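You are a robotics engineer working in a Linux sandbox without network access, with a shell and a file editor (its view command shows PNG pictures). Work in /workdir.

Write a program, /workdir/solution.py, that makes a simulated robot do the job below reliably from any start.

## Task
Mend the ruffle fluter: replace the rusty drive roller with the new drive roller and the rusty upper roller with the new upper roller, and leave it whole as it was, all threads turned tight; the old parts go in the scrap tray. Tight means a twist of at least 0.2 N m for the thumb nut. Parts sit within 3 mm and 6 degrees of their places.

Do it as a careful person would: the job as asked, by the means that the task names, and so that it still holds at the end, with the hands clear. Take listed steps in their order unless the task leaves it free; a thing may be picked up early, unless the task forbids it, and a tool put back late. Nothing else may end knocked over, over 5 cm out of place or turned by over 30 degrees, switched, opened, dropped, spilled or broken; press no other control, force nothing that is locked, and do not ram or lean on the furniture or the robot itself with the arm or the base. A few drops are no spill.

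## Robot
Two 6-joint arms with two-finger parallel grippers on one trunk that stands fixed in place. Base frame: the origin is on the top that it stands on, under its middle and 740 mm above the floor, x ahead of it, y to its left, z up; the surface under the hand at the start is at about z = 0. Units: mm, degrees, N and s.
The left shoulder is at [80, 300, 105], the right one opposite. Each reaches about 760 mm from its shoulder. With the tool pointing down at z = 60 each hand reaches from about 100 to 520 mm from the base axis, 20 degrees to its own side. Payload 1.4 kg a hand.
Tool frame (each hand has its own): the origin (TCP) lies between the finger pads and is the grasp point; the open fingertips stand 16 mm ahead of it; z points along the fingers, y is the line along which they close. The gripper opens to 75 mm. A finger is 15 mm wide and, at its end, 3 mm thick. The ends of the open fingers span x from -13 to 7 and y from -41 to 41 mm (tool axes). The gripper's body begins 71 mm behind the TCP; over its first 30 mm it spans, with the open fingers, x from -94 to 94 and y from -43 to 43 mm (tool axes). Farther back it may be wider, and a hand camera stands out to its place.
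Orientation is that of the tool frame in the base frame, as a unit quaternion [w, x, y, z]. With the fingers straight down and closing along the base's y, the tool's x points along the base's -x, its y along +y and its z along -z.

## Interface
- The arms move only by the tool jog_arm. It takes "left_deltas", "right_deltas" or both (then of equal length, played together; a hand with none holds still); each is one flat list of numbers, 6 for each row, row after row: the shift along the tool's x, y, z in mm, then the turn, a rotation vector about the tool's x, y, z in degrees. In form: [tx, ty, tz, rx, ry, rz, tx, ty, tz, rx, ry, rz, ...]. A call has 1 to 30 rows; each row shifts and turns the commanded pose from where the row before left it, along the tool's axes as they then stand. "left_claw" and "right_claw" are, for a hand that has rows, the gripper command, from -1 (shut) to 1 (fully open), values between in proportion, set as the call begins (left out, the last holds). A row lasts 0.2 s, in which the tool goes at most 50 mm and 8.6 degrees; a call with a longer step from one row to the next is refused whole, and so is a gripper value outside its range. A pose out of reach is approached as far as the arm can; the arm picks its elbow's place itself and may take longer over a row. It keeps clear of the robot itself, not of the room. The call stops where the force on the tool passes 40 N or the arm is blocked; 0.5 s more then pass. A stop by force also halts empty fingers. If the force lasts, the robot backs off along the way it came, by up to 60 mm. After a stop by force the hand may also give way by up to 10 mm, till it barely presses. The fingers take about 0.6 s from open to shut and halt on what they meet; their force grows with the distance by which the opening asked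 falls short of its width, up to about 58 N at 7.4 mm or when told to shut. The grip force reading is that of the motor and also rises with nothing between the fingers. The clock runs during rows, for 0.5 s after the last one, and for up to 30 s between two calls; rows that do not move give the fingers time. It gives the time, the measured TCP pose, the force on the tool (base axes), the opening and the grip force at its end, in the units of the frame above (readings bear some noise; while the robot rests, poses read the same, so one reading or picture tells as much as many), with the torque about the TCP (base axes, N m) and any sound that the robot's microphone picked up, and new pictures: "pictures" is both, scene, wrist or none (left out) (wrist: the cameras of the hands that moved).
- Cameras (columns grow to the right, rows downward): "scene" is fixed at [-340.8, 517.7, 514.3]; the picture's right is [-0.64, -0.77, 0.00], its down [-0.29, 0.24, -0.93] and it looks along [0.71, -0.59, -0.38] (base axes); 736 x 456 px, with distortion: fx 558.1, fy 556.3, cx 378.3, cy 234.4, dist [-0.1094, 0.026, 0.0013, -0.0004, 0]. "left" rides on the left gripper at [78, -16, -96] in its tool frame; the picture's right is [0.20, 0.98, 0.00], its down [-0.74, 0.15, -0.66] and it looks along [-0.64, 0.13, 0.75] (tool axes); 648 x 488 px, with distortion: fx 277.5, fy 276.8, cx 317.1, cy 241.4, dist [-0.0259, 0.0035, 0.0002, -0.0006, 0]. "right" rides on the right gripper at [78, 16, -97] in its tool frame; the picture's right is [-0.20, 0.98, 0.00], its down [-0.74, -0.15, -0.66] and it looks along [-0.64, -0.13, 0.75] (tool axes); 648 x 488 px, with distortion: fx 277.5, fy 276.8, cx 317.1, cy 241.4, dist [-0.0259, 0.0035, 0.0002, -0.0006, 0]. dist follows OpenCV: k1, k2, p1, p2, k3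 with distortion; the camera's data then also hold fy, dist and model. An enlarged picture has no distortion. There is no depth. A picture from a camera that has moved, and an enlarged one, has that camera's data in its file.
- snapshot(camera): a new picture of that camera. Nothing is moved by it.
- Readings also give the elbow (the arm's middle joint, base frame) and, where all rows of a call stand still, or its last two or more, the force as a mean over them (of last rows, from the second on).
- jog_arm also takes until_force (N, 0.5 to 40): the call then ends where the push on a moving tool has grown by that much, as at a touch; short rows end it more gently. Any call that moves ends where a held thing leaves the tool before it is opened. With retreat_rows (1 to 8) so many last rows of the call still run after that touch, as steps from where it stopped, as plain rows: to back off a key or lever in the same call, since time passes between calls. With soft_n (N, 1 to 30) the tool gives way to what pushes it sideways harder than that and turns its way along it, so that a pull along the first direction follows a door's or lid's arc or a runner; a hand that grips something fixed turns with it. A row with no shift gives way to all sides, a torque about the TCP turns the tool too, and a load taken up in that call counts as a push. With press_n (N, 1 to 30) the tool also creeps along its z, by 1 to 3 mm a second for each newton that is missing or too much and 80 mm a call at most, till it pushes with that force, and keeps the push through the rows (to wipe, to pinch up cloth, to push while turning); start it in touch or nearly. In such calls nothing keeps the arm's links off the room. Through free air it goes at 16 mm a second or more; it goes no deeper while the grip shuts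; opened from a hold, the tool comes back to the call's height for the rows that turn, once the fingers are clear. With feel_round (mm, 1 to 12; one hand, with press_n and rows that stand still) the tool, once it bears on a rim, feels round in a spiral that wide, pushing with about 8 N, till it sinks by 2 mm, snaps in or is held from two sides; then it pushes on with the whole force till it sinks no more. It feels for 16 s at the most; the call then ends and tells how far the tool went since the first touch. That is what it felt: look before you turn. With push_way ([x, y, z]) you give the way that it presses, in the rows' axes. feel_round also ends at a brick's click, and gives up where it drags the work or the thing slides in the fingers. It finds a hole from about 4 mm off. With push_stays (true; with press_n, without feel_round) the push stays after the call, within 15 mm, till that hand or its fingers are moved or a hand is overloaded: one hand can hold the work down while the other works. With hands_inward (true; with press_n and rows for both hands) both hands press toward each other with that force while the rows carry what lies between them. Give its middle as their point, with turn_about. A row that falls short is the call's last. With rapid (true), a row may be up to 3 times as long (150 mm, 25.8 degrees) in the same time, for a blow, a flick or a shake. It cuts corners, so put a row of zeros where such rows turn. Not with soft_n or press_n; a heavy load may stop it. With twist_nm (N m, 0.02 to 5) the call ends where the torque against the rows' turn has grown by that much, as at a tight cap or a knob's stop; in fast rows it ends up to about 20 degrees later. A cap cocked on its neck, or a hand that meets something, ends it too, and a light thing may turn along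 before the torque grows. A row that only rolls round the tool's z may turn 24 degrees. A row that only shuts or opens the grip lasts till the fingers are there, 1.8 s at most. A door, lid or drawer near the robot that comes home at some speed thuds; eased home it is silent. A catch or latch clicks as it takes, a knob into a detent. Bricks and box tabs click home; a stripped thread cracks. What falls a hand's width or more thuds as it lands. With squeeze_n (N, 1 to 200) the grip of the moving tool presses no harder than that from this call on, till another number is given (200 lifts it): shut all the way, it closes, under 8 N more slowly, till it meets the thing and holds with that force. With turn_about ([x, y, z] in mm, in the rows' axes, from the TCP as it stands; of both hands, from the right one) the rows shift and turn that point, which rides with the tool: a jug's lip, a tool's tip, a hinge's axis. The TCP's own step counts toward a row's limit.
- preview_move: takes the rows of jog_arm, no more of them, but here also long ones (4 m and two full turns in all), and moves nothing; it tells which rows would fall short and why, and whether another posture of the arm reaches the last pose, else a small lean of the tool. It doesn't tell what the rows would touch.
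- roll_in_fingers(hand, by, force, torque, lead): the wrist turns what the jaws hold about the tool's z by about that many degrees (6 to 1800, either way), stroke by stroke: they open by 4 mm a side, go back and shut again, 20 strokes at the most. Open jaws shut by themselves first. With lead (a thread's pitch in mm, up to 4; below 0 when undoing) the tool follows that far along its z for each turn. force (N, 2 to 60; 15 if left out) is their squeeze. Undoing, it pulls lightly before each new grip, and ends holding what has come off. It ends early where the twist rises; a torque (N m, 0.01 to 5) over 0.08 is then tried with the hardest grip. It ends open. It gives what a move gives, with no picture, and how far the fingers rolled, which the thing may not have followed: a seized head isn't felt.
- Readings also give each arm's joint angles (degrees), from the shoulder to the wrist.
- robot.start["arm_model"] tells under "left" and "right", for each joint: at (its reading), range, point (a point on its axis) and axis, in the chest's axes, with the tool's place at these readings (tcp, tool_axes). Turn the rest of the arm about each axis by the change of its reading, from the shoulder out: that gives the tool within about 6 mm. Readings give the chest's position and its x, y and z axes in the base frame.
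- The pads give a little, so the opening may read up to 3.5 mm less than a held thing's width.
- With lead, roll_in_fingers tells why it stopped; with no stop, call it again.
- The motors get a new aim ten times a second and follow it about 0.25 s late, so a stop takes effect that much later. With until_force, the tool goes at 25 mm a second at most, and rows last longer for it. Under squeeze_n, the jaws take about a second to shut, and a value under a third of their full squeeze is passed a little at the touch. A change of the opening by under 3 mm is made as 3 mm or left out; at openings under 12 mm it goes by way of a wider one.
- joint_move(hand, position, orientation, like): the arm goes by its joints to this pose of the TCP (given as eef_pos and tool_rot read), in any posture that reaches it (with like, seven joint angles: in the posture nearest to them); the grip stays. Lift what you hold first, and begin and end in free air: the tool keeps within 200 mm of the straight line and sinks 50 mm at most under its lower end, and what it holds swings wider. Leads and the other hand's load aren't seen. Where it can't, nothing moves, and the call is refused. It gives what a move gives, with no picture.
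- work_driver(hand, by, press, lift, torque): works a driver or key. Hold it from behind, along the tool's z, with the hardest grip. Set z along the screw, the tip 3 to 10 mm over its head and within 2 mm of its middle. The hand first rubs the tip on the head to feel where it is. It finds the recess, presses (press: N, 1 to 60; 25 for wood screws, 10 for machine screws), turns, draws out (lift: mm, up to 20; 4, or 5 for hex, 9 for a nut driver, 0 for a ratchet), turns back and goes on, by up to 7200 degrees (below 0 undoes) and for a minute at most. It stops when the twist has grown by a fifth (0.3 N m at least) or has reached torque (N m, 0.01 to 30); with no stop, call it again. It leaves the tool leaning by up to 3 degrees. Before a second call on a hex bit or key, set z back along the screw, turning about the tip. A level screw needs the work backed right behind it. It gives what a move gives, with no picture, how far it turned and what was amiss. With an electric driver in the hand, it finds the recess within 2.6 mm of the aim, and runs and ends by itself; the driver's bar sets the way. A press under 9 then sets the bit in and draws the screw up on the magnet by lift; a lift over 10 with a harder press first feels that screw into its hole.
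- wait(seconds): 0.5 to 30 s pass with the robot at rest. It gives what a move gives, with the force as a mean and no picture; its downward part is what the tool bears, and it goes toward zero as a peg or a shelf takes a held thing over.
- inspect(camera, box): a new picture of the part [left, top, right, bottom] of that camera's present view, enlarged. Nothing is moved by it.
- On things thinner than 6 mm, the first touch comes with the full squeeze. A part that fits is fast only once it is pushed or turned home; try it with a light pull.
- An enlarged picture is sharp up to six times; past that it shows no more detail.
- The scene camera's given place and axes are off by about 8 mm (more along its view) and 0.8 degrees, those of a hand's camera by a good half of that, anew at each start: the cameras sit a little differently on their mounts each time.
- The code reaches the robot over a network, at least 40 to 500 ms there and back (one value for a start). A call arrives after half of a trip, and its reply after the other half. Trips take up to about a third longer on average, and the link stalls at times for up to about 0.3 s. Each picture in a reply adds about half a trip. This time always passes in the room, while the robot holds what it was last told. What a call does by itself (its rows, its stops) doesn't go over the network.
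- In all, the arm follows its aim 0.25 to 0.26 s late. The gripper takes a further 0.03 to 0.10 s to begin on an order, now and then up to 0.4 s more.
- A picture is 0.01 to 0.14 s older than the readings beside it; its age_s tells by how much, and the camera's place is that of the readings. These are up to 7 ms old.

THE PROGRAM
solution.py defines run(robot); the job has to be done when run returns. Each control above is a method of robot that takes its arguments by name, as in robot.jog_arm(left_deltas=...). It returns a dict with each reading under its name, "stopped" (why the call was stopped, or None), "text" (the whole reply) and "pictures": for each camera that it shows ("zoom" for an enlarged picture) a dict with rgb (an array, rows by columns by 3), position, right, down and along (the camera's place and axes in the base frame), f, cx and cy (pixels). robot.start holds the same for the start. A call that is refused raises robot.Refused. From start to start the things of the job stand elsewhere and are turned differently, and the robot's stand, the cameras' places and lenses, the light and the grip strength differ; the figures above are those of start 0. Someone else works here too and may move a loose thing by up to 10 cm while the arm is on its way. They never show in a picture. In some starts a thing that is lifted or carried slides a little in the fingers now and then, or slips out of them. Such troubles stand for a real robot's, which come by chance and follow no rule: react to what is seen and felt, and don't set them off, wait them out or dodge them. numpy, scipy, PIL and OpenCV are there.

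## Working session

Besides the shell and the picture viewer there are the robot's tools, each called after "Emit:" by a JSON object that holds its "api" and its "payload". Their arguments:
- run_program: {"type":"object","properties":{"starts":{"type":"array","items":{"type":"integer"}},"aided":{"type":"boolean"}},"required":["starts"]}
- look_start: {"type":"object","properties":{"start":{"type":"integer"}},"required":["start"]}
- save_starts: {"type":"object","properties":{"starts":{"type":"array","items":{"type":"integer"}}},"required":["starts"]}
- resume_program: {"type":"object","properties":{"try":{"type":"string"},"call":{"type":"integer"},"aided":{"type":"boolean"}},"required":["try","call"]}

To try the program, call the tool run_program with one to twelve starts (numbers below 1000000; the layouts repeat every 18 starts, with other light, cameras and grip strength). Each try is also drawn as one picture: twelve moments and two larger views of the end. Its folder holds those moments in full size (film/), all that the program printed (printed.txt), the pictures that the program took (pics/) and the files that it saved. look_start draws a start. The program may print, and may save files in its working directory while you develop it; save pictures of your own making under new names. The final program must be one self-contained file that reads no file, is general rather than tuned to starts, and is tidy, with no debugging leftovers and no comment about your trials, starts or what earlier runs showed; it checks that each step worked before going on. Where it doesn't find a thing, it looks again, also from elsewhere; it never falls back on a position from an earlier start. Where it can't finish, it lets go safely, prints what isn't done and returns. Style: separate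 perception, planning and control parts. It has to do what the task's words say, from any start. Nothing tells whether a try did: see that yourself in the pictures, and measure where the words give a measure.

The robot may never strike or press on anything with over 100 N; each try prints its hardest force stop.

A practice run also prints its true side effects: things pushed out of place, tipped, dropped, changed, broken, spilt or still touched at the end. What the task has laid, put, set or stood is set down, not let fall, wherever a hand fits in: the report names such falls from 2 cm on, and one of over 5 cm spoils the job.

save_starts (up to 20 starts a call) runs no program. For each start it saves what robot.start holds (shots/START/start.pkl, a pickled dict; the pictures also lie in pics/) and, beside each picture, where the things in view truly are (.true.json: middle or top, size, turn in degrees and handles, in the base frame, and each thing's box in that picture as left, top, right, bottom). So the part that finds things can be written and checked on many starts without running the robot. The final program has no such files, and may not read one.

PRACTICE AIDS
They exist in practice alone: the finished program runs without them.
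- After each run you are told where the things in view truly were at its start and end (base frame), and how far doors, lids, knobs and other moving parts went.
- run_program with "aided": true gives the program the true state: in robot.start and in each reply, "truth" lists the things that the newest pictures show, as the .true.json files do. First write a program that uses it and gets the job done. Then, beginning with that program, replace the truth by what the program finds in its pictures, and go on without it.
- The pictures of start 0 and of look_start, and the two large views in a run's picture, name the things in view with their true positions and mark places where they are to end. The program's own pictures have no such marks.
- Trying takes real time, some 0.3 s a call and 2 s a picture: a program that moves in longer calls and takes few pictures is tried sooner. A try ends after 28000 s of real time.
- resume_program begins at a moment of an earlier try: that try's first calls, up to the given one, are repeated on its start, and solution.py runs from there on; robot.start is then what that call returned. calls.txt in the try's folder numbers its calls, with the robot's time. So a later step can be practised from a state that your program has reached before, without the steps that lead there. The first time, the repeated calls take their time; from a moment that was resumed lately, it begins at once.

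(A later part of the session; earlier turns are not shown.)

```bash
cd /workdir; cat src/h_arm.py
```

```text
# ================================================================ control: one arm

FRICTION_LAG = np.array([0.33, 0.66, 0.48, 0.58, 0.42, 0.44])
FULL_OPENING, EMPTY_OPENING = 75.0, 8.0
CRUISE_HEIGHT = 180


def rows_between(start, end, rapid):
    """The fewest rows for jog_arm that lead from one pose to another."""
    twist = twist_of(inverse(start) @ end)
    count = int(max(np.linalg.norm(twist[:3]) / 49, np.linalg.norm(twist[3:]) / (25 if rapid else 8.5))) + 1
    poses = [from_twist(twist * step / count) for step in range(count + 1)]
    return [twist_of(inverse(a) @ b) for a, b in zip(poses, poses[1:])]


def line_between(start, end, stride):
    twist = twist_of(inverse(start) @ end)
    count = int(max(np.linalg.norm(twist[:3]) / stride, np.linalg.norm(twist[3:]) / 6)) + 1
    return [start @ from_twist(twist * step / count) for step in range(1, count + 1)]


class Arm:
    def __init__(self, robot, hand, scene):
        self.robot, self.hand = robot, hand
        self.side = 1 if hand == "left" else -1
        self.chain = Chain(robot.start, hand)
        self.belief = Belief(self.chain, np.eye(4))
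        self.eye = Eye(robot, self, scene)
        self.angles = self.chain.rest.copy()
        self.note(robot.start)
        self.command = self.angles.copy()
        self.balks = []

    # ---- readings

    def note(self, reply):
        self.opening = reply[self.hand + "_opening"]
        self.read(reading_pose(reply, self.hand))
        return reply

    def read(self, tool):
        angles = self.chain.solve(tool, self.angles)
        self.belief.moved(angles - self.angles)
        self.angles = angles

    @property
    def tool(self):
        return self.belief.tool(self.angles)

    def holds(self, part):
        return any(abs(self.opening - width) < 4 for width in part.widths)

    def steady_torque(self):
        """The torque on the tool in the bench's axes, as a mean at rest."""
        return self.belief.robot_frame[:3, :3] @ self.note(self.robot.wait(seconds=0.5))[self.hand + "_ft_torque"]

    # ---- reach

    @property
    def foot(self):
        return apply(self.belief.robot_frame, self.chain.points[0])

    def bearing(self, point):
        """The azimuth of a point as seen from the arm's foot."""
        return np.degrees(np.arctan2(point[1] - self.foot[1], point[0] - self.foot[0]))

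    def angles_for(self, target):
        return self.belief.angles(target, self.chain.rest)

    def reaches(self, target, margin):
        angles, (low, high) = self.angles_for(target), self.belief.limits
        miss = np.abs(twist_of(inverse(self.belief.tool(angles)) @ target)).max()
        return min(*(angles - low), *(high - angles)) >= margin and miss < 0.1

    def leaned(self, target, pivot=None):
        """The target, leaning about a bench point no more than the joints' limits demand."""
        if self.reaches(target, 3):
            return target
        point = np.zeros(3) if pivot is None else apply(inverse(target), pivot)

        def misses(angles):
            offset = inverse(target) @ self.belief.tool(angles)
            return np.r_[apply(offset, point) - point, 0.1 * turn_of(offset)]

        low, high = self.belief.limits
        best = least_squares(misses, self.chain.rest, bounds=(low + 4, high - 3.5), ftol=1e-4)
        if np.linalg.norm(best.fun) > 6:
            raise Trouble("a place is out of reach")
        return self.belief.tool(best.x)

    def holding(self, part, where):
        """The tool pose that puts a held part at a pose."""
        return self.leaned(where @ inverse(part.grip), where[:3, 3])

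    def has_balked_near(self, target):
        """Whether the arm has failed to get to a like pose before."""
        return any(np.linalg.norm(balk[:3, 3] - target[:3, 3]) < 60 and angle_of(inverse(balk) @ target) < 25
                   for balk in self.balks)

    # ---- motion

    def jog(self, rows, **options):
        options[self.hand + "_deltas"] = [float(value) for row in rows for value in row]
        return self.note(self.robot.jog_arm(**options))

    def _within_limits(self, path):
        low, high = self.belief.limits
        return np.clip(path, low + 0.6, high - 0.6)

    def follow(self, path, **options):
        """Commands the joints through a path. Returns why it was stopped, if it was."""
        path = self._within_limits(path)
        tools = [self.chain.forward(angles)[0] for angles in [self.command, *path]]
        rows = [row for a, b in zip(tools, tools[1:]) for row in rows_between(a, b, options.get("rapid"))]
        for first in range(0, len(rows), 30):
            reply = self.jog(rows[first:first + 30], **options)
            if reply["stopped"] or "out of reach" in reply["text"]:
                self.command = self.angles.copy()
                return reply["stopped"] or "out of reach"
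        self.command = path[-1]
        return None

    def _drag(self, path, touching=False, **options):
        """Takes the joints through a path, with the command running ahead of them by their friction.

        In free air, whatever else then lies between command and joints is put down to load or drift.
        """
        path, commands, lead = self._within_limits(path), [], self.command - self.angles
        for before, after in zip([self.angles, *path], path):
            lead = np.clip(lead + 3 * (after - before), -FRICTION_LAG, FRICTION_LAG)
            commands.append(after + lead)
        had_hold = self.opening > EMPTY_OPENING
        stopped = self.follow(commands, **options)
        if stopped and had_hold and self.opening < EMPTY_OPENING:
            raise Trouble(f"a part slipped from the {self.hand} hand")
        if not touching and np.abs(path[-1] - self.angles).max() > (1.5 if stopped else 3):
            self.balks.append(self.belief.tool(path[-1]))
            raise Trouble(f"the {self.hand} arm was held up")
        if not stopped and not touching:
            self.command = self.angles + lead + np.clip(0.6 * (self.command - self.angles - lead), -0.3, 0.3)
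        return stopped

    def _joint_path(self, poses, start):
        path = [start]
        for target in poses:
            path.append(self.belief.angles(target, path[-1]))
            if np.abs(path[-1] - path[-2]).max() > 35:
                raise Trouble(f"a move leads out of the {self.hand} arm's reach")
        return path[1:]

    def sweep(self, poses, **options):
        """Takes the tool through bench poses, one for each row."""
        return self._drag(self._joint_path(poses, self.angles), **options)

    def move(self, target, stride=12.0, **options):
        """Takes the tool along a line to a bench pose, so many mm in a row."""
        return self.sweep(line_between(self.tool, target, stride), **options)

    def travel(self, target):
        """Takes the tool to a bench pose: up, across above everything on the bench, and down."""
        here = self.tool
        shift = twist_of(inverse(here) @ target)
        if np.linalg.norm(target[:2, 3] - here[:2, 3]) < 15 and np.linalg.norm(shift[3:]) < 20:
            return self.move(target, 20)
        up, over = (self.leaned(raised(end, max(0, CRUISE_HEIGHT - end[2, 3]))) for end in (here, target))
        path = self._joint_path(line_between(here, up, 25), self.angles)
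        change = self.angles_for(over) - path[-1]
        count = int(np.abs(change / (4, 5, 6, 7, 7, 7.5)).max()) + 1
        path += [path[-1] + change * step / count for step in range(1, count + 1)]
        return self._drag(path + self._joint_path(line_between(over, target, 22), path[-1]))

    def rise(self, height, stride=15, **options):
        self.move(self.leaned(raised(self.tool, height)), stride, **options)

    def nudge(self, motion):
        """Moves the command by a small motion in the bench frame, whatever holds the tool back."""
        return self.follow([self.belief.angles(motion @ self.belief.tool(self.command), self.command)])

    def relax(self):
        """Stops pressing on whatever the tool touches."""
        return self.follow([self.angles])

    def miss(self, target):
        """How far the tool is from a target; height counts for less, and a degree for about a millimetre."""
        shift = (target[:3, 3] - self.tool[:3, 3]) * (1, 1, 0.5)
        return max(np.linalg.norm(shift), angle_of(inverse(self.tool) @ target) / 0.8)

    def settle(self, target, within, tries=4):
        """Works the tool through the joints' friction onto a target in free air."""
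        for _ in range(tries):
            if self.miss(target) < within:
                return
            change = self.angles_for(target) - self.angles
            if np.abs(change).max() > 1.2:
                self.move(target)
            else:
                self.follow([self.command + 0.9 * change])
                self.command = self.angles + np.clip(self.command - self.angles, -1.8 * FRICTION_LAG, 1.8 * FRICTION_LAG)

    def grip(self, opening):
        claw = float(np.clip(2 * opening / FULL_OPENING - 1, -1, 1))
        self.jog([np.zeros(6)], **{self.hand + "_claw": claw})
```

```bash
cd /workdir; cat src/i_job.py src/z_run.py
```

```text
# ================================================================ control: the job

# Readings in N m: the 0.2 asked for plus the wrist's friction, which has to do where the fingers slip, and with a margin.
LEAST_TWIST, FIRM_TWIST = 0.33, 0.42
ATTEMPTS = 12


class Job:
    def __init__(self, robot):
        self.robot, self.scene = robot, Scene()
        self.arms = [Arm(robot, hand, self.scene) for hand in ("left", "right")]
        self.planner = Planner(self.scene, self.arms)
        self.busy = None

    def steps(self):
        """What is to be done, in order. Each step starts from how things stand, so it can be tried again."""
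        scene = self.scene
        return [("find the fluter", self.find_fluter),
                ("find the new rollers and the tray", self.survey),
                *[(f"take off the {part.name}", partial(self.take_off, part)) for part in (*scene.nuts, scene.yoke)],
                *[(f"scrap the {part.name}", partial(self.scrap, part))
                  for part in (scene.rusty_upper, scene.rusty_drive)],
                *[(f"fit the {part.name}", partial(self.fit, part))
                  for part in (scene.new_drive, scene.new_upper, scene.yoke)],
                *[(f"screw on the {nut.name}", partial(self.screw_on, nut)) for nut in scene.nuts],
                ("check the work", self.check)]

    def insist(self, step):
        """Tries a step till it works, freeing the hand after each failure and taking stock after several."""
        for attempt in range(ATTEMPTS):
            try:
                if attempt:
                    self.free_hand()
                if attempt % 4 == 3:
                    self.take_stock()
                return step()
            except (Trouble, self.robot.Refused):
                if attempt == ATTEMPTS - 1:
                    raise

    def free_hand(self):
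        """Leaves the working hand empty, open and clear; what it still holds is set down."""
        arm = self.busy
        if arm is None:
            return
        arm.relax()
        for part in [thing for thing in self.scene.things if thing.holder]:
            if arm.holds(part):
                self.put_aside(arm, part)
            part.lose()
        if arm.opening < EMPTY_OPENING:
            arm.rise(20)
        arm.grip(max(arm.opening, 45))
        arm.rise(np.clip(CRUISE_HEIGHT - arm.tool[2, 3], 0, 60))

    # ---- sharing the bench

    def withdraw(self, arm):
        arm.travel(arm.leaned(arm.belief.robot_frame @ hand_down((270, 400 * arm.side, CRUISE_HEIGHT))))

    def use(self, arm):
        """One arm works at a time; the other waits at its side."""
        if self.busy not in (None, arm):
            self.withdraw(self.busy)
        self.busy = arm

    def leave(self):
        self.free_hand()
        self.use(None)

    # ---- finding things

    def find_fluter(self):
        for arm in self.arms:
            arm.belief = Belief(arm.chain, np.eye(4))
            calibrated = arm.eye.calibrate()
            self.withdraw(arm)
            if not calibrated and not arm.eye.calibrate():
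                raise Trouble(f"the {arm.hand} camera does not show its fingers")
        for arm in self.arms:
            self.use(arm)
            for x, y, toward in ((290, 20, -45), (250, 100, -20), (250, -60, -70), (330, 60, -70)):
                arm.travel(arm.leaned(hand_down((x, y * arm.side, 200), 0, 15, toward * arm.side)))
                if arm.eye.find_fluter():
                    break
            else:
                raise Trouble("the fluter is not to be seen")
            for yaw in (-10, -80):
                arm.travel(arm.leaned(hand_down((0, 30 * arm.side, 185), yaw * arm.side)))
                arm.eye.anchor()

    def survey(self):
        scene = self.scene
        for stand, side in ((scene.tray, -1), (scene.cradle, 1)):
            self.search(stand, flat(0, 280 * side))
        for roller in (scene.new_drive, scene.new_upper):
            self.search(roller, scene.cradle.pose)

    def look_for(self, thing, arm, tool, doubt):
        """Looks for a lost thing from a tool pose. Returns the bench point of a glimpse of it, if there was any."""
        self.use(arm)
        if all(other.holder is not arm for other in self.scene.things):
            arm.grip(FULL_OPENING)
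        arm.travel(tool)
        return arm.eye.sight(thing, doubt)

    def search(self, thing, clue):
        """Looks for a thing from one place after another, and follows a glimpse up with a better look.

        At first only a very good fit is trusted.
        """
        thing.clue = clue
        for count, lookout in enumerate(self.planner.lookouts(apply(clue, thing.middle))):
            doubt = max(0.07, 0.2 - 0.04 * count)
            glimpse = self.look_for(thing, *lookout, doubt)
            if thing.clue is not None and glimpse is not None:
                for better in islice(self.planner.lookouts(glimpse), 1):
                    self.look_for(thing, *better, doubt)
            if thing.clue is None:
                return
        thing.depth = LEAFLET_DEPTH + 100
        raise Trouble(f"the {thing.name} is not to be seen")

    def locate(self, thing):
        """Finds a thing again if it has been lost, and first whatever it lay in."""
        if thing.clue is not None:
            stand = self.scene.stand_of(thing)
            if stand:
                self.search(stand, stand.pose)
            self.search(thing, thing.clue)

    def take_stock(self):
        """Looks again at every loose thing, in case one has been moved into the way."""
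        for thing in self.scene.known():
            if thing not in self.scene.fluter():
                with suppress(Trouble):
                    self.search(thing, thing.pose)

    def expect(self, arm, thing, *looseness):
        """Makes sure by a look that a thing is where it is believed to be, unless a search has just shown that."""
        if not arm.eye.spot(thing, *looseness) and not thing.stayed:
            thing.lose()
            raise Trouble(f"the {thing.name} is not where it was")

    # ---- handling

    def check_held(self, arm, part):
        if not arm.holds(part):
            raise Trouble(f"the {part.name} is not in the hand")

    def reach_for(self, part, goals):
        """Brings the open fingers round a part. Returns the plan for taking it toward one of the goals."""
        plan = self.planner.transfer(part, goals)
        arm, mounted = plan.arm, part in self.scene.fluter()
        self.use(arm)
        arm.grip(opening_for(part))
        arm.travel(arm.leaned(raised(part.pose @ plan.grasp, max(45, 20 + clear_height(part, part.pose)))))
        for looseness in ((5, 3), (2, 1)):
            if mounted:
                arm.eye.anchor()
            self.expect(arm, part, *(part.leeway_at_home if mounted else looseness))
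            arm.settle(part.pose @ plan.grasp, 1.5, 1 if looseness[0] > 2 else 4)
        part.stayed = False
        if arm.miss(part.pose @ plan.grasp) > 3.5:
            arm.balks.append(part.pose @ plan.grasp)
            raise Trouble(f"the {arm.hand} hand does not get to the {part.name}")
        return plan

    def lift(self, arm, part):
        arm.rise(max(clear_height(part, part.pose) + 3, 15), 8)
        self.check_held(arm, part)

    def pick(self, part, goals):
        """Ends holding a part with a grip that suits one of the goals. Returns the plan for getting there."""
        for _ in range(5):
            self.locate(part)
            plan = self.reach_for(part, goals)
            arm = plan.arm
            if isinstance(part, Nut) and part in self.scene.fluter():
                self.unscrew(arm, part, plan.grasp)
            else:
                arm.grip(0)
                part.holder, part.grip = arm, inverse(plan.grasp)
                self.check_held(arm, part)
            self.lift(arm, part)
            if plan.final:
                return plan
            self.set_down(arm, part, plan.goal)
            part.lose()
        raise Trouble(f"the {part.name} cannot be gripped as it has to be")

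    def hover(self, arm, part, where):
        """Carries a held part to a pose in free air. Tells whether it was seen how it lies in the hand there."""
        self.use(arm)
        arm.travel(arm.holding(part, where))
        self.check_held(arm, part)
        return arm.eye.gauge(part)

    def lower(self, arm, part, goal):
        """Lowers a held part toward a pose till something stops it. Returns how far above the pose it is then."""
        top = part.pose[2, 3] - goal[2, 3]
        while top > -15:
            arm.move(arm.holding(part, raised(goal, top - 10)), 3.5, touching=True)
            top, before = part.pose[2, 3] - goal[2, 3], top
            if top > before - 5.5:
                break
        self.check_held(arm, part)
        return top

    def feel_for(self, arm, part, goal):
        """Slides a part that has come down on a rim to its place, and then round that. Tells whether it sank in."""
        level = part.pose[2, 3]
        arm.nudge(pose((0, 0, -3)))
        for aim in [np.zeros(2)] + [1.5 * turn((0, 0, angle))[:2, 0] for angle in range(0, 360, 60)]:
            for _ in range(4):
                miss = goal[:2, 3] + aim - part.pose[:2, 3]
                if np.linalg.norm(miss) < 0.5:
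                    break
                arm.nudge(flat(*unit(miss) * np.clip(1.5 * np.linalg.norm(miss), 1.4, 2.5)))
                if part.pose[2, 3] < level - 1.2:
                    return True
        return False

    def let_go(self, arm, part, where):
        arm.relax()
        part.put(where)
        part.stayed = part.askew = False
        arm.grip(opening_for(part) - 2)
        arm.rise(max(45, 20 + clear_height(part, where)))

    def set_down(self, arm, part, goal):
        """Lowers a held part till its support stops it, and lets go. If it is not seen to stay there, it is lost."""
        self.hover(arm, part, raised(goal, 25))
        arm.move(arm.holding(part, raised(goal, 8)), 6)
        if self.lower(arm, part, goal) > 10:
            arm.balks.append(goal @ inverse(part.grip))
            raise Trouble(f"the {part.name} does not get down")
        self.let_go(arm, part, goal)
        if not arm.eye.spot(part, 5, 3, doubt=0.15):
            part.lose()

    def put_aside(self, arm, part):
        """Gets a held part out of the hand, feeling for the bench from well above."""
        goal = self.planner.refuge(arm, part)
        self.lift(arm, part)
        self.hover(arm, part, raised(goal, 40))
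        self.lower(arm, part, goal)
        self.let_go(arm, part, part.pose)

    def lower_in(self, arm, part, goal):
        """Lowers a held part toward its place in the fluter. Returns how far above it the part has stopped.

        A nut stops on its thread or, little higher, on top of its stud; which it is shows in how it lines up.
        """
        top = self.lower(arm, part, goal)
        if isinstance(part, Nut) and -4 < top < 10 and arm.eye.anchor() and arm.eye.gauge(part):
            where = arm.eye.slid_to(part.pose, goal[2, 3])
            if np.linalg.norm(where[:3, 3] - goal[:3, 3]) > 1.9 or part.pose[2, 3] > goal[2, 3] + 2.8:
                where = arm.eye.slid_to(part.pose, STUD_TOP)
            part.grip = inverse(arm.tool) @ where
        return part.pose[2, 3] - goal[2, 3]

    def seat(self, arm, part, goal):
        """Brings a held part over its place in the fluter and eases it in.

        Where a roller comes down on a post, the torque tells with which end, and the next try is aimed away from that.
        """
        above = raised(goal, clear_height(part, goal))
        self.hover(arm, part, raised(above, 22))
        aside = np.eye(4)
        for _ in range(5):
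            arm.move(arm.holding(part, aside @ raised(above, 4)))
            arm.eye.anchor()
            self.check_held(arm, part)
            if not arm.eye.gauge(part) or self.planner.reachable_with(arm, part, [goal]) is None:
                raise Trouble(f"the {part.name} lies badly in the hand")
            arm.settle(arm.holding(part, aside @ above), 0.8, 6)
            top = self.lower_in(arm, part, aside @ goal)
            if isinstance(part, Roller) and top > part.entry - 8:
                aside = flat(0, -0.8 * np.sign(arm.steady_torque()[0] - 0.05)) @ aside
            else:
                for _ in range(3):
                    if top < part.play / 2 or not self.feel_for(arm, part, goal):
                        break
                    top = self.lower_in(arm, part, goal)
            if top < part.play and part.is_at(goal, 7, 8):
                return
            arm.relax()
        raise Trouble(f"the {part.name} does not go into its place")

    # ---- thumb nuts

    def swing(self, arm, nut, tool, start, end, rise, pace=15, **options):
        """Swings the tool about the nut's stud from one angle to another, so many degrees in a row."""
        angles = np.linspace(start, end, int(abs(end - start) / pace) + 2)[1:]
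        return arm.sweep([turned_about(nut.home[:2, 3], tool, angle, rise) for angle in angles], rapid=True, **options)

    def regrip(self, arm, nut, tool, start, end, look):
        """Lets go of a nut on its stud and swings back for another stroke; tool is the grasp at its seat."""
        arm.grip(60)
        self.swing(arm, nut, tool, start, end, nut.pose[2, 3] - PLATE_TOP)
        if look:
            arm.eye.anchor()
            arm.eye.spot(nut, 0.2, 0.1, 1.0)
        arm.settle(turned_about(nut.home[:2, 3], tool, end, nut.pose[2, 3] - PLATE_TOP), 1.5 if look else 3, 2)
        arm.grip(0)
        self.check_held(arm, nut)

    def pulls_off(self, arm):
        """Tries a gripped nut with a pull, and tells whether it came along."""
        before = arm.tool
        arm.rise(15, 8, touching=True)
        if arm.tool[2, 3] - before[2, 3] > 6:
            return True
        arm.relax()
        return False

    def unscrew(self, arm, nut, grasp):
        """Turns the nut between the open fingers till a pull lifts it off its stud. Ends holding it."""
        tool = pose(nut.home[:3, 3], nut.pose[:3, :3]) @ grasp
        low, high = stroke_limits(arm, nut.home[:2, 3], tool)
        arm.grip(0)
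        start = 0
        for stroke in range(40):
            height = min(THREAD_LENGTH, nut.pose[2, 3] - PLATE_TOP + PITCH * (high - start) / 360)
            self.swing(arm, nut, tool, start, high, height + 2, touching=True)
            self.check_held(arm, nut)
            nut.put(pose(nut.home[:3, 3] + (0, 0, height), nut.pose[:3, :3]))
            if height > THREAD_LENGTH - 1.2 * PITCH and self.pulls_off(arm):
                nut.holder, nut.grip = arm, inverse(grasp)
                return self.check_held(arm, nut)
            start = low
            self.regrip(arm, nut, tool, high, low, stroke % 4 == 0)
        raise Trouble(f"the {nut.name} does not come off")

    def tighten(self, arm, nut):
        """Turns a gripped nut on by small steps. Tells whether the twist shows that it is tight."""
        twists = []
        for _ in range(16):
            arm.nudge(turned_about(nut.home[:2, 3], np.eye(4), -2))
            twists.append(arm.steady_torque()[2])
            if twists[-1] >= FIRM_TWIST:
                return True
        return np.median(twists[-5:]) >= LEAST_TWIST

    def screw_down(self, arm, nut, grasp):
        """Runs a gripped nut down its stud till the twist rises, then tightens it with a fresh grip."""
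        seated = nut.home @ flat(0, 0, 0, yaw_of(nut.pose))
        held, tool = seated @ inverse(nut.pose) @ arm.tool, seated @ grasp
        nut.put(raised(seated, np.clip(nut.pose[2, 3] - PLATE_TOP, 0, THREAD_LENGTH)))
        low, high = stroke_limits(arm, nut.home[:2, 3], tool)
        start = 0
        for stroke in range(40):
            height = nut.pose[2, 3] - PLATE_TOP
            press = 4 if height > THREAD_LENGTH - PITCH else 1
            stopped = self.swing(arm, nut, tool if stroke else held, start, low, height - press,
                                 8 if height < PITCH else 15, touching=True, twist_nm=0.2)
            end = (yaw_of(arm.tool) - yaw_of(tool) + 180) % 360 - 180
            nut.put(raised(nut.pose, -min(height, PITCH * (start - end) / 360)))
            start = high / 2 if stopped else high
            self.regrip(arm, nut, tool, end, start, stopped or stroke % 4 == 2)
            if stopped and self.tighten(arm, nut):
                return self.let_go(arm, nut, nut.pose)
        raise Trouble(f"the {nut.name} does not get tight")

    # ---- steps

    def take_off(self, part):
        self.locate(part)
        if self.scene.frame.covers(part.centre):
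            plan = self.pick(part, [self.planner.parking_place(part)])
            self.set_down(plan.arm, part, plan.goal)
            self.locate(part)
        if self.scene.frame.covers(part.centre):
            raise Trouble(f"the {part.name} is still on the fluter")

    def in_tray(self, roller):
        self.locate(self.scene.tray)
        self.locate(roller)
        return all(self.scene.tray.covers(corner) and corner[2] < 60 for corner in roller.corners(-10))

    def scrap(self, roller):
        tray = self.scene.tray
        if not self.in_tray(roller):
            plan = self.pick(roller, self.planner.tray_places(roller))
            self.hover(plan.arm, roller, raised(plan.goal, 120))
            if not plan.arm.eye.spot(tray, 5, 2, doubt=0.2):
                self.search(tray, tray.pose)
            goal = self.planner.reachable_with(plan.arm, roller, self.planner.tray_places(roller))
            self.set_down(plan.arm, roller, plan.goal if goal is None else goal)
        if not self.in_tray(roller):
            raise Trouble(f"the {roller.name} is not in the tray")

    def check_seat(self, arm, part):
        arm.eye.anchor()
        if not arm.eye.spot(part, 1, 0.5, 1.0, 0.7):
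            self.search(part, part.pose)
        if not part.is_at(part.home, 2.5, 2.5):
            part.askew = part.jammed = True
            raise Trouble(f"the {part.name} does not sit in its place")

    def fit(self, part):
        self.locate(part)
        if not part.is_at(part.home, 2.5, 2.5):
            plan = self.pick(part, [part.home])
            self.seat(plan.arm, part, plan.goal)
            self.let_go(plan.arm, part, plan.goal)
            self.check_seat(plan.arm, part)

    def screw_on(self, nut):
        self.locate(nut)
        if nut in self.scene.fluter() and not nut.jammed:
            plan = self.reach_for(nut, [nut.home])
            plan.arm.grip(0)
        else:
            plan = self.pick(nut, [nut.home])
            nut.jammed = False
            self.seat(plan.arm, nut, raised(plan.goal, THREAD_LENGTH))
        self.screw_down(plan.arm, nut, plan.grasp)
        self.check_seat(plan.arm, nut)

    def check(self):
        """A last look at the tray, in case its load has been moved."""
        for roller in (self.scene.rusty_upper, self.scene.rusty_drive):
            roller.lose()
            self.scrap(roller)
        self.leave()


def run(robot):
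    job = Job(robot)
    steps = job.steps()
    for index, (_, step) in enumerate(steps):
        try:
            job.insist(step)
        except (Trouble, robot.Refused) as trouble:
            print(f"Stopped: {trouble}. Not done: " + "; ".join(name for name, _ in steps[index:]) + ".")
            with suppress(Trouble, robot.Refused):
                job.insist(job.leave)
            return
    print("The fluter is mended and the rusty rollers are in the scrap tray.")
```

```bash
cd /workdir; cat src/g_plan.py src/d_scene.py
```

```text
# ================================================================ planning: grips, strokes and free places

Plan = namedtuple("Plan", "arm grasp goal final")
MAST_RADIUS, ARM_FOOT_RADIUS = 38, 55
FINGER_ROOM = 10
CARES = (1, 0.5, 0, -0.5)


def turned_about(axis, tool, degrees, rise=0.0):
    """A tool pose turned about the upright line through a point."""
    return flat(axis[0], axis[1], rise, degrees) @ flat(-axis[0], -axis[1]) @ tool


def opening_for(part):
    return part.widths[0] + 2 * FINGER_ROOM


def stroke_limits(arm, axis, tool):
    """How far, clockwise and anticlockwise, the tool can swing about a stud."""
    limits = []
    for way in (-1, 1):
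        degrees = 30
        while degrees < 90 and arm.reaches(turned_about(axis, tool, way * (degrees + 10), 6), 4):
            degrees += 10
        limits.append(way * degrees)
    return limits


def wrist_turn(arm, tool):
    return abs((yaw_of(tool) - arm.bearing(tool[:3, 3]) + 180) % 360 - 180)


def clear_height(part, where):
    """How far a part has to rise straight up from a pose before it is free of the fluter."""
    in_fluter = np.linalg.norm(where[:2, 3] - part.home[:2, 3]) < 15
    return max(0, part.home[2, 3] + part.entry + 5 - where[2, 3]) if in_fluter else 0


class Planner:
    """Chooses hands, grasps and places. Where no choice leaves full room to spare, it makes do with less care."""

    def __init__(self, scene, arms):
        self.scene, self.arms = scene, arms

    def nearest_arms(self, *places):
        return sorted(self.arms, key=lambda arm: sum(np.square(place[:2] - arm.foot[:2]).sum() for place in places))

    def robot_body(self, berth=0):
        """The mast and the arms' feet, with a berth round them."""
        mast = peg(*self.arms[0].belief.robot_frame[:2, 3], (0, 300), 2 * (MAST_RADIUS + berth), "black")
        return [mast] + [peg(*arm.foot[:2], (0, 300), 2 * (ARM_FOOT_RADIUS + berth), "black") for arm in self.arms]

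    # ---- grasps

    def has_room(self, tool, opening, obstacles, care):
        """Whether the hand keeps clear as it comes down to a pose; more room is asked for far from the fingertips."""
        local = hand_points(opening)
        wanted = 1 + 0.12 * max(care, 0) * np.hypot(local[:, 0], 16 - local[:, 2]) + 10 * min(care, 0)
        for height in (0, 15, 30, 50):
            points = apply(raised(tool, height), local)
            if gaps(points, self.robot_body()).min() < max(4 * care, -2):
                return False
            if (np.minimum(points[:, 2], gaps(points, obstacles)) < wanted).any():
                return False
        return True

    def handiest(self, arm, part, poses, grasp, care):
        """Of poses of a part, that in which the arm can hold it so with the least turned wrist; None if there is none."""
        obstacles = self.scene.solids_besides([part])
        for where in sorted(poses, key=lambda where: wrist_turn(arm, where @ grasp)):
            tool = where @ grasp
            lean = angle_between(tool[:3, 2], np.array([0, 0, -1.0]))
            if lean > (27 if clear_height(part, where) else 52) or abs(tool[2, 1]) > 0.25 or wrist_turn(arm, tool) > 130:
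                continue
            if arm.has_balked_near(tool):
                continue
            margin, rise = max(1.5, 3 + 3 * care), max(15, clear_height(part, where))
            if arm.reaches(tool, margin) and arm.reaches(raised(tool, rise), margin):
                own = [] if part.holder else placed(part.solids, where)
                if self.has_room(tool, opening_for(part), obstacles + own, care):
                    return where
        return None

    def transfer(self, part, goals):
        """The first move that takes a part toward one of the goals; the nearer arm and the best grasp come first."""
        for care in CARES:
            plan = self._route(part, goals, care)
            if plan:
                return plan
        self.forget_balks()
        raise Trouble(f"no hand can take the {part.name} where it has to go")

    def _route(self, part, goals, care):
        """Searches back from the goals, through places where the grip can be changed, to where the part is."""
        grasps = part.grasps()
        holds = [(arm, index) for arm in self.nearest_arms(part.centre, goals[0][:3, 3]) for index in range(len(grasps))]
        stations = [[part.pose], goals]

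        @lru_cache(None)
        def held_at(station, arm, index):
            poses = [twin for where in stations[station] for twin in part.twins(where)]
            return self.handiest(arm, part, poses, grasps[index], care)

        def link(start, end):
            return next((hold for hold in holds if held_at(start, *hold) is not None
                         and held_at(end, *hold) is not None), None)

        queue = [1]
        for end in queue:
            hold = link(0, end)
            if hold:
                offset = inverse(part.pose) @ held_at(0, *hold)
                return Plan(hold[0], offset @ grasps[hold[1]], held_at(end, *hold) @ inverse(offset), end == 1)
            if all(held_at(0, *hold) is None for hold in holds):
                return None
            if end == 1:
                stations += [[where] for where in self.resting_places(part, part.ways_to_leave())]
            queue += [start for start in range(2, len(stations)) if start not in queue and link(start, end)]
        return None

    def reachable_with(self, arm, part, goals, cares=CARES):
        """The first of the goals that a held part can be taken to as it lies in the hand; None if there is none."""
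        for care in cares:
            for goal in goals:
                where = self.handiest(arm, part, part.twins(goal), inverse(part.grip), care)
                if where is not None:
                    return where
        self.forget_balks()
        return None

    def refuge(self, arm, part):
        """Where a held part can be set down, even if it is not known well how it lies in the hand."""
        came_from = [] if clear_height(part, part.last_rest) else [part.last_rest]
        ways = part.ways_to_leave() + [part.resting(yaw, turn_of(part.pose)) for yaw in COMPASS]
        places = self.resting_places(part, ways, grid((-115, -170), (100, -100, 0, 200, -200)))
        goal = self.reachable_with(arm, part, came_from + places, (*CARES, -3))
        if goal is None:
            raise Trouble(f"there is no place to set the {part.name} down")
        return goal

    def forget_balks(self):
        """When nothing else is left, what failed once is worth another try."""
        for arm in self.arms:
            arm.balks.clear()

    # ---- places

    def free_places(self, part, way, wishes, obstacles, berth):
        """For each wish, a roomy pose near it, on the robot's side of the fluter, of a part that lies in a given way.

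        Each pose comes with how much room there is round it.
        """
        ticks = [np.linspace(low, high, 2 + int((high - low) / 25)) for low, high in zip(part.low, part.high)]
        body = np.unique(np.round(apply(way, grid(*ticks)) * (1, 1, 0) + (0, 0, 3)), axis=0)
        places = grid(range(-190, -70, 10), range(-280, 281, 10), 0)
        room = gaps((places[:, None] + body).reshape(-1, 3), obstacles + self.robot_body(berth))
        room = np.minimum(room.reshape(len(places), -1).min(1), 35)
        chosen = [np.argmax(room - 0.1 * np.linalg.norm(places[:, :2] - wish, axis=1)) for wish in wishes]
        return [(flat(*places[index]) @ way, room[index]) for index in dict.fromkeys(chosen)]

    def parking_place(self, part):
        """Where the yoke or a nut waits while the rollers are changed, leaving room for those still to come."""
        middle = self.arms[0].belief.robot_frame[1, 3] / 2
        places, obstacles = {}, self.scene.solids(self.scene.known())
        for other in (self.scene.yoke, *self.scene.nuts):
            if other is part or other in self.scene.fluter():
                wish = (-115, middle + 1.9 * other.home[1, 3])
                places[other] = self.free_places(other, other.resting(), [wish], obstacles, 78)[0][0]
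                obstacles += placed(other.solids, places[other])
        return places[part]

    def resting_places(self, part, ways, wishes=((-115, 100), (-115, -100))):
        """Poses in which a part can be left for a while, lying in one of the given ways."""
        obstacles = self.scene.solids_besides([part])
        poses = [where for way in ways for where, room in self.free_places(part, way, wishes, obstacles, 50) if room > 15]
        if isinstance(part, Roller):
            poses += self.tray_places(part)
        return poses

    def tray_places(self, roller):
        """The rollers lie side by side in the tray, slanted so that the wrist has turn to spare."""
        tray = self.scene.tray
        along = tray.pose @ (HALF_TURN if abs(yaw_of(tray.pose)) > 90 else np.eye(4)) @ flat(0, 0, 4, -15)
        others = self.scene.solids_besides([roller, tray])
        line = np.array([(0, y, 14) for y in range(-90, 91, 15)])
        places = [along @ flat(x * (-1 if roller.drive else 1), 0) for x in (32, -32, 55, -55, 0)]
        places.sort(key=lambda place: -min(gaps(apply(place, line), others).min(), 35))
        return [places[0] @ way for way in roller.ways_to_lie()]

    def lookouts(self, near):
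        """Arms and tool poses for looking at a bench point from several sides, then round it, then all over the bench."""
        aims = [(near[0] + x, near[1] + y, aside) for x, y, aside in (
            (0, 0, 0), (0, 0, 60), (0, 0, -60), (0, 130, 20), (0, -130, -20), (-100, 0, 40), (100, 0, -40))]
        aims += [(x, side * y, side * aside) for side in (1, -1)
                 for x, y, aside in ((-130, 90, 0), (-60, 250, 0), (40, 330, 20), (80, 90, -50))]
        for x, y, aside in aims:
            point = np.array([x, y, 20])
            for arm in self.nearest_arms(point):
                tool = self._lookout(arm, point, aside)
                if tool is not None and self.has_room(tool, FULL_OPENING, [], 1):
                    yield arm, tool
                    break

    def _lookout(self, arm, point, aside):
        """A tool pose that has a point in the part of the camera's view which the fingers leave free."""
        tool = hand_down((point[0], point[1], 190), arm.bearing(point) + aside, 8)
        for _ in range(2):
            camera, ray = tool @ inverse(arm.eye.mount), tool[:3, :3] @ turn((0, -19, 0))[:, 2]
            target = camera[:3, 3] + ray * (point[2] - camera[2, 3]) / ray[2]
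            try:
                tool = arm.leaned(hand_down(tool[:3, 3] + (point - target) * (1, 1, 0), arm.bearing(point) + aside, 8))
            except Trouble:
                return None
        return tool


# ================================================================ perception: the things of the job

HALF_TURN = flat(0, 0, 0, 180)
COMPASS = range(0, 360, 45)
GOOD_FIT = 0.5
# From about here on stands the leaflet, whose drawings look like parts.
LEAFLET_DEPTH = 425


class Thing:
    """Something on the bench and where it is believed to be (None: not seen yet).

    While it is lost, its clue is the pose to begin looking at, and its depth is how far from the robot it is
    looked for. It has stayed if it was then found where it had been, is askew if it was found propped on
    something, and jammed if it did not sit right when it was fitted.

    Parts also tell their widths to grip, their entry (the way down from first touch to home) and the play in that.
    """
    material, area, good_fit = "black", 20000, GOOD_FIT
    leeway_at_home, seesaw_tilts = (0.7, 0.3), (-16, -8, 8, 16)

    def __init__(self, name, solids, home=None):
        self.name, self.solids, self.home = name, solids, home
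        corners = np.vstack([corners_of(solid) for solid in solids])
        self.low, self.high = corners.min(0), corners.max(0)
        self.middle, self.size = (self.low + self.high) / 2, np.linalg.norm(self.high - self.low)
        self.holder, self.grip, self.last_rest = None, None, home
        self.clue, self.depth = None, LEAFLET_DEPTH
        self.stayed = self.askew = self.jammed = False

    @property
    def pose(self):
        return self.holder.tool @ self.grip if self.holder else self.last_rest

    @property
    def centre(self):
        return apply(self.pose, self.middle)

    def put(self, where):
        self.holder, self.grip, self.last_rest, self.clue = None, None, where, None

    def lose(self):
        self.clue, self.holder, self.grip = self.pose, None, None

    def corners(self, margin=0, where=None):
        return apply(self.pose if where is None else where, box_corners(self.low - margin, self.high + margin))

    def covers(self, point, margin=0):
        """Whether a point is straight over or under it."""
        local = apply(inverse(self.pose), point)
        return (np.abs(local - self.middle) < (self.high - self.low) / 2 + margin)[:2].all()

    def twins(self, where):
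        """The poses that look the same."""
        return [where, where @ HALF_TURN]

    def misfit(self, goal):
        """How far it is from a pose: mm and degrees."""
        offset = min((inverse(twin) @ self.pose for twin in self.twins(goal)), key=angle_of)
        return np.linalg.norm(offset[:3, 3]), angle_of(offset)

    def is_at(self, goal, shift, degrees):
        return np.less(self.misfit(goal), (shift, degrees)).all()

    def bottom(self, where):
        return min(bottom_of(solid) for solid in placed(self.solids, where))

    def resting(self, yaw=0.0, tilt=(0, 0, 0)):
        """Its pose, so turned, when it rests on the bench with its middle over the origin."""
        where = flat(0, 0, 0, yaw) @ pose(rotation=turn(tilt)) @ pose(-self.middle)
        return raised(where, -self.bottom(where))

    def ways_to_lie(self):
        """How it may be found, if a patch of its colour runs along y."""
        return [self.resting()]

    def ways_to_leave(self):
        """How it may be set down for a change of grip."""
        return [flat(0, 0, 0, yaw) @ self.ways_to_lie()[0] for yaw in COMPASS]


class Stand(Thing):
    """Something that parts lie in."""

    def __init__(self, name, solids, material, area):
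        super().__init__(name, solids)
        self.material, self.area = material, area

    def ways_to_lie(self):
        return [self.resting(0), self.resting(90)]


class Yoke(Thing):
    material, area = "red", 5000
    widths, entry, play = (16,), STUD_TOP - POST_TOP, 4

    def __init__(self):
        super().__init__("yoke", yoke_shape(), flat(0, 0, POST_TOP))

    def grasps(self):
        """Tool poses that take it, in its own frame; the best come first."""
        return [hand_down((0, 0, 18.5), 90, lean) @ pose((0, 0, -6)) for lean in (5, 10, 15, 20, 25, -5, -15)]


class Nut(Thing):
    material, area = "brass", 750
    widths, entry, play = (25.5, 13), STUD_TOP - PLATE_TOP, 3.5
    leeway_at_home, seesaw_tilts = (0.3, 0.1, 2.0), ()
    LEANING, LYING, TOPPLING = 38, 75, 115

    def __init__(self, side):
        super().__init__(side + " thumb nut", nut_shape(), flat(*STUDS[side], PLATE_TOP))

    def put(self, where):
        """On its stud, only its height is open to question."""
        super().put(where)
        if self.is_at(self.home, THREAD_LENGTH + 2, 5) and np.linalg.norm((where - self.home)[:2, 3]) < 4:
            self.last_rest = pose((*self.home[:2, 3], where[2, 3]), where[:3, :3])

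    def twins(self, where):
        return [where @ flat(0, 0, 0, yaw) for yaw in range(0, 360, 15)]

    def misfit(self, goal):
        return np.linalg.norm(self.pose[:3, 3] - goal[:3, 3]), angle_between(self.pose[:3, 2], goal[:3, 2])

    def ways_to_lie(self):
        return [self.resting(), self.resting(0, (0, 180, 0)), *self._tilted(self.LYING, self.LEANING)]

    def ways_to_leave(self):
        return [self.resting(), *self._tilted(self.LYING, self.TOPPLING)]

    def _tilted(self, *tilts):
        return [self.resting(yaw, (0, tilt, 0)) for tilt in tilts for yaw in COMPASS]

    def grasps(self):
        """Grasps from above, for turning it; then slanted ones on its head and its stem, for when it has toppled."""
        straight = [hand_down((0, 0, 29), 0, lean) @ pose((-0.5, 0, -11.5)) for lean in (3, 6, 9, 12, 15, 20)]
        slants = [(29, lean) for lean in (42, -30, 47, 36, -35, 60, -60, 75, -75, 90, -90, 105, -105, 120, -120)]
        slants += [(8, lean) for lean in (-140, 155, -150, 148, -135, 165, -165)]
        return straight + [pose((0, 0, z), turn((0, -lean, 0))) @ hand_down((0, 0, 8)) for z, lean in slants]


class Roller(Thing):
    area, widths, play = 4500, (28,), 5.5

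    def __init__(self, rusty, drive):
        self.material, self.drive = "rust" if rusty else "steel", drive
        knob = ("rusty knob" if rusty else "black") if drive else None
        name = ("rusty " if rusty else "new ") + ("drive roller" if drive else "upper roller")
        super().__init__(name, roller_shape(self.material, knob), flat(0, 0, 52 if drive else 80))
        self.entry = POST_TOP + self.widths[0] / 2 - self.home[2, 3]
        if not rusty:
            self.good_fit = 0.33
            self.put(None)

    def twins(self, where):
        return [where] if self.drive else [where, where @ HALF_TURN]

    def misfit(self, goal):
        tilt = min(angle_between(self.pose[:3, 1], twin[:3, 1]) for twin in self.twins(goal))
        return np.linalg.norm(self.pose[:3, 3] - goal[:3, 3]), tilt

    def ways_to_lie(self):
        """The knob props up one end of a drive roller."""
        return [self.resting(yaw, (-3.4, 0, 0)) for yaw in (0, 180)] if self.drive else [self.resting()]

    def grasps(self):
        return [hand_down((0, shift, 0), yaw, lean) @ pose((0, 0, -6))
                for shift in (0, -20, 20) for lean in (10, 14, 18, 22, 3) for yaw in (90, -90)]


class Scene:
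    def __init__(self):
        self.frame = Thing("frame", frame_shape(), np.eye(4))
        self.tray = Stand("scrap tray", tray_shape(), "blue", 55000)
        self.cradle = Stand("cradle", cradle_shape(), "wood", 25000)
        self.yoke, self.nuts = Yoke(), [Nut(side) for side in STUDS]
        self.rusty_drive, self.rusty_upper = Roller(True, True), Roller(True, False)
        self.new_drive, self.new_upper = Roller(False, True), Roller(False, False)
        self.things = [self.frame, self.tray, self.cradle, self.yoke, *self.nuts,
                       self.rusty_drive, self.rusty_upper, self.new_drive, self.new_upper]

    def known(self):
        return [thing for thing in self.things if thing.pose is not None and thing.clue is None]

    def fluter(self):
        """The frame and the parts that sit in it."""
        return [thing for thing in self.known()
                if thing.home is not None and not thing.holder and thing.is_at(thing.home, 8, 5)]

    def stand_of(self, part):
        """The tray or the cradle, if a part last lay in it."""
        for stand in (self.tray, self.cradle):
            if stand.pose is not None and part.last_rest is not None and part is not stand:
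                if stand.covers(apply(part.last_rest, part.middle)):
                    return stand
        return None

    def haunts(self, thing):
        """Poses in which a lost thing is likely to be, in groups that one picture can show."""
        groups = [[where] for where in (thing.last_rest, thing.clue, thing.home) if where is not None]
        if thing in (self.new_drive, self.new_upper):
            groups += [[self.cradle.pose @ flat(x, 0, 35, yaw) for yaw in (0, 180)[:1 + thing.drive]] for x in (-40, 40)]
        return groups

    def supports(self):
        """What a part may come to lie on, and how high above the foot of that."""
        levels = ((self.frame, BASE_TOP), (self.frame, POST_TOP), (self.yoke, 14), (self.tray, 4), (self.cradle, 8),
                  (self.cradle, 25))
        return [(thing, height) for thing, height in levels if thing in self.known()]

    def update(self, thing, where):
        """Notes where a thing rests; what lies in it has moved along."""
        for part in self.things:
            if self.stand_of(part) is thing and not part.holder:
                motions = [twin @ inverse(thing.pose) for twin in thing.twins(where)]
                part.last_rest = min(motions, key=angle_of) @ part.last_rest
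        thing.put(where)

    def solids(self, things):
        return [solid for thing in things for solid in placed(thing.solids, thing.pose)]

    def solids_besides(self, things):
        return self.solids([thing for thing in self.known() if thing not in things])
```

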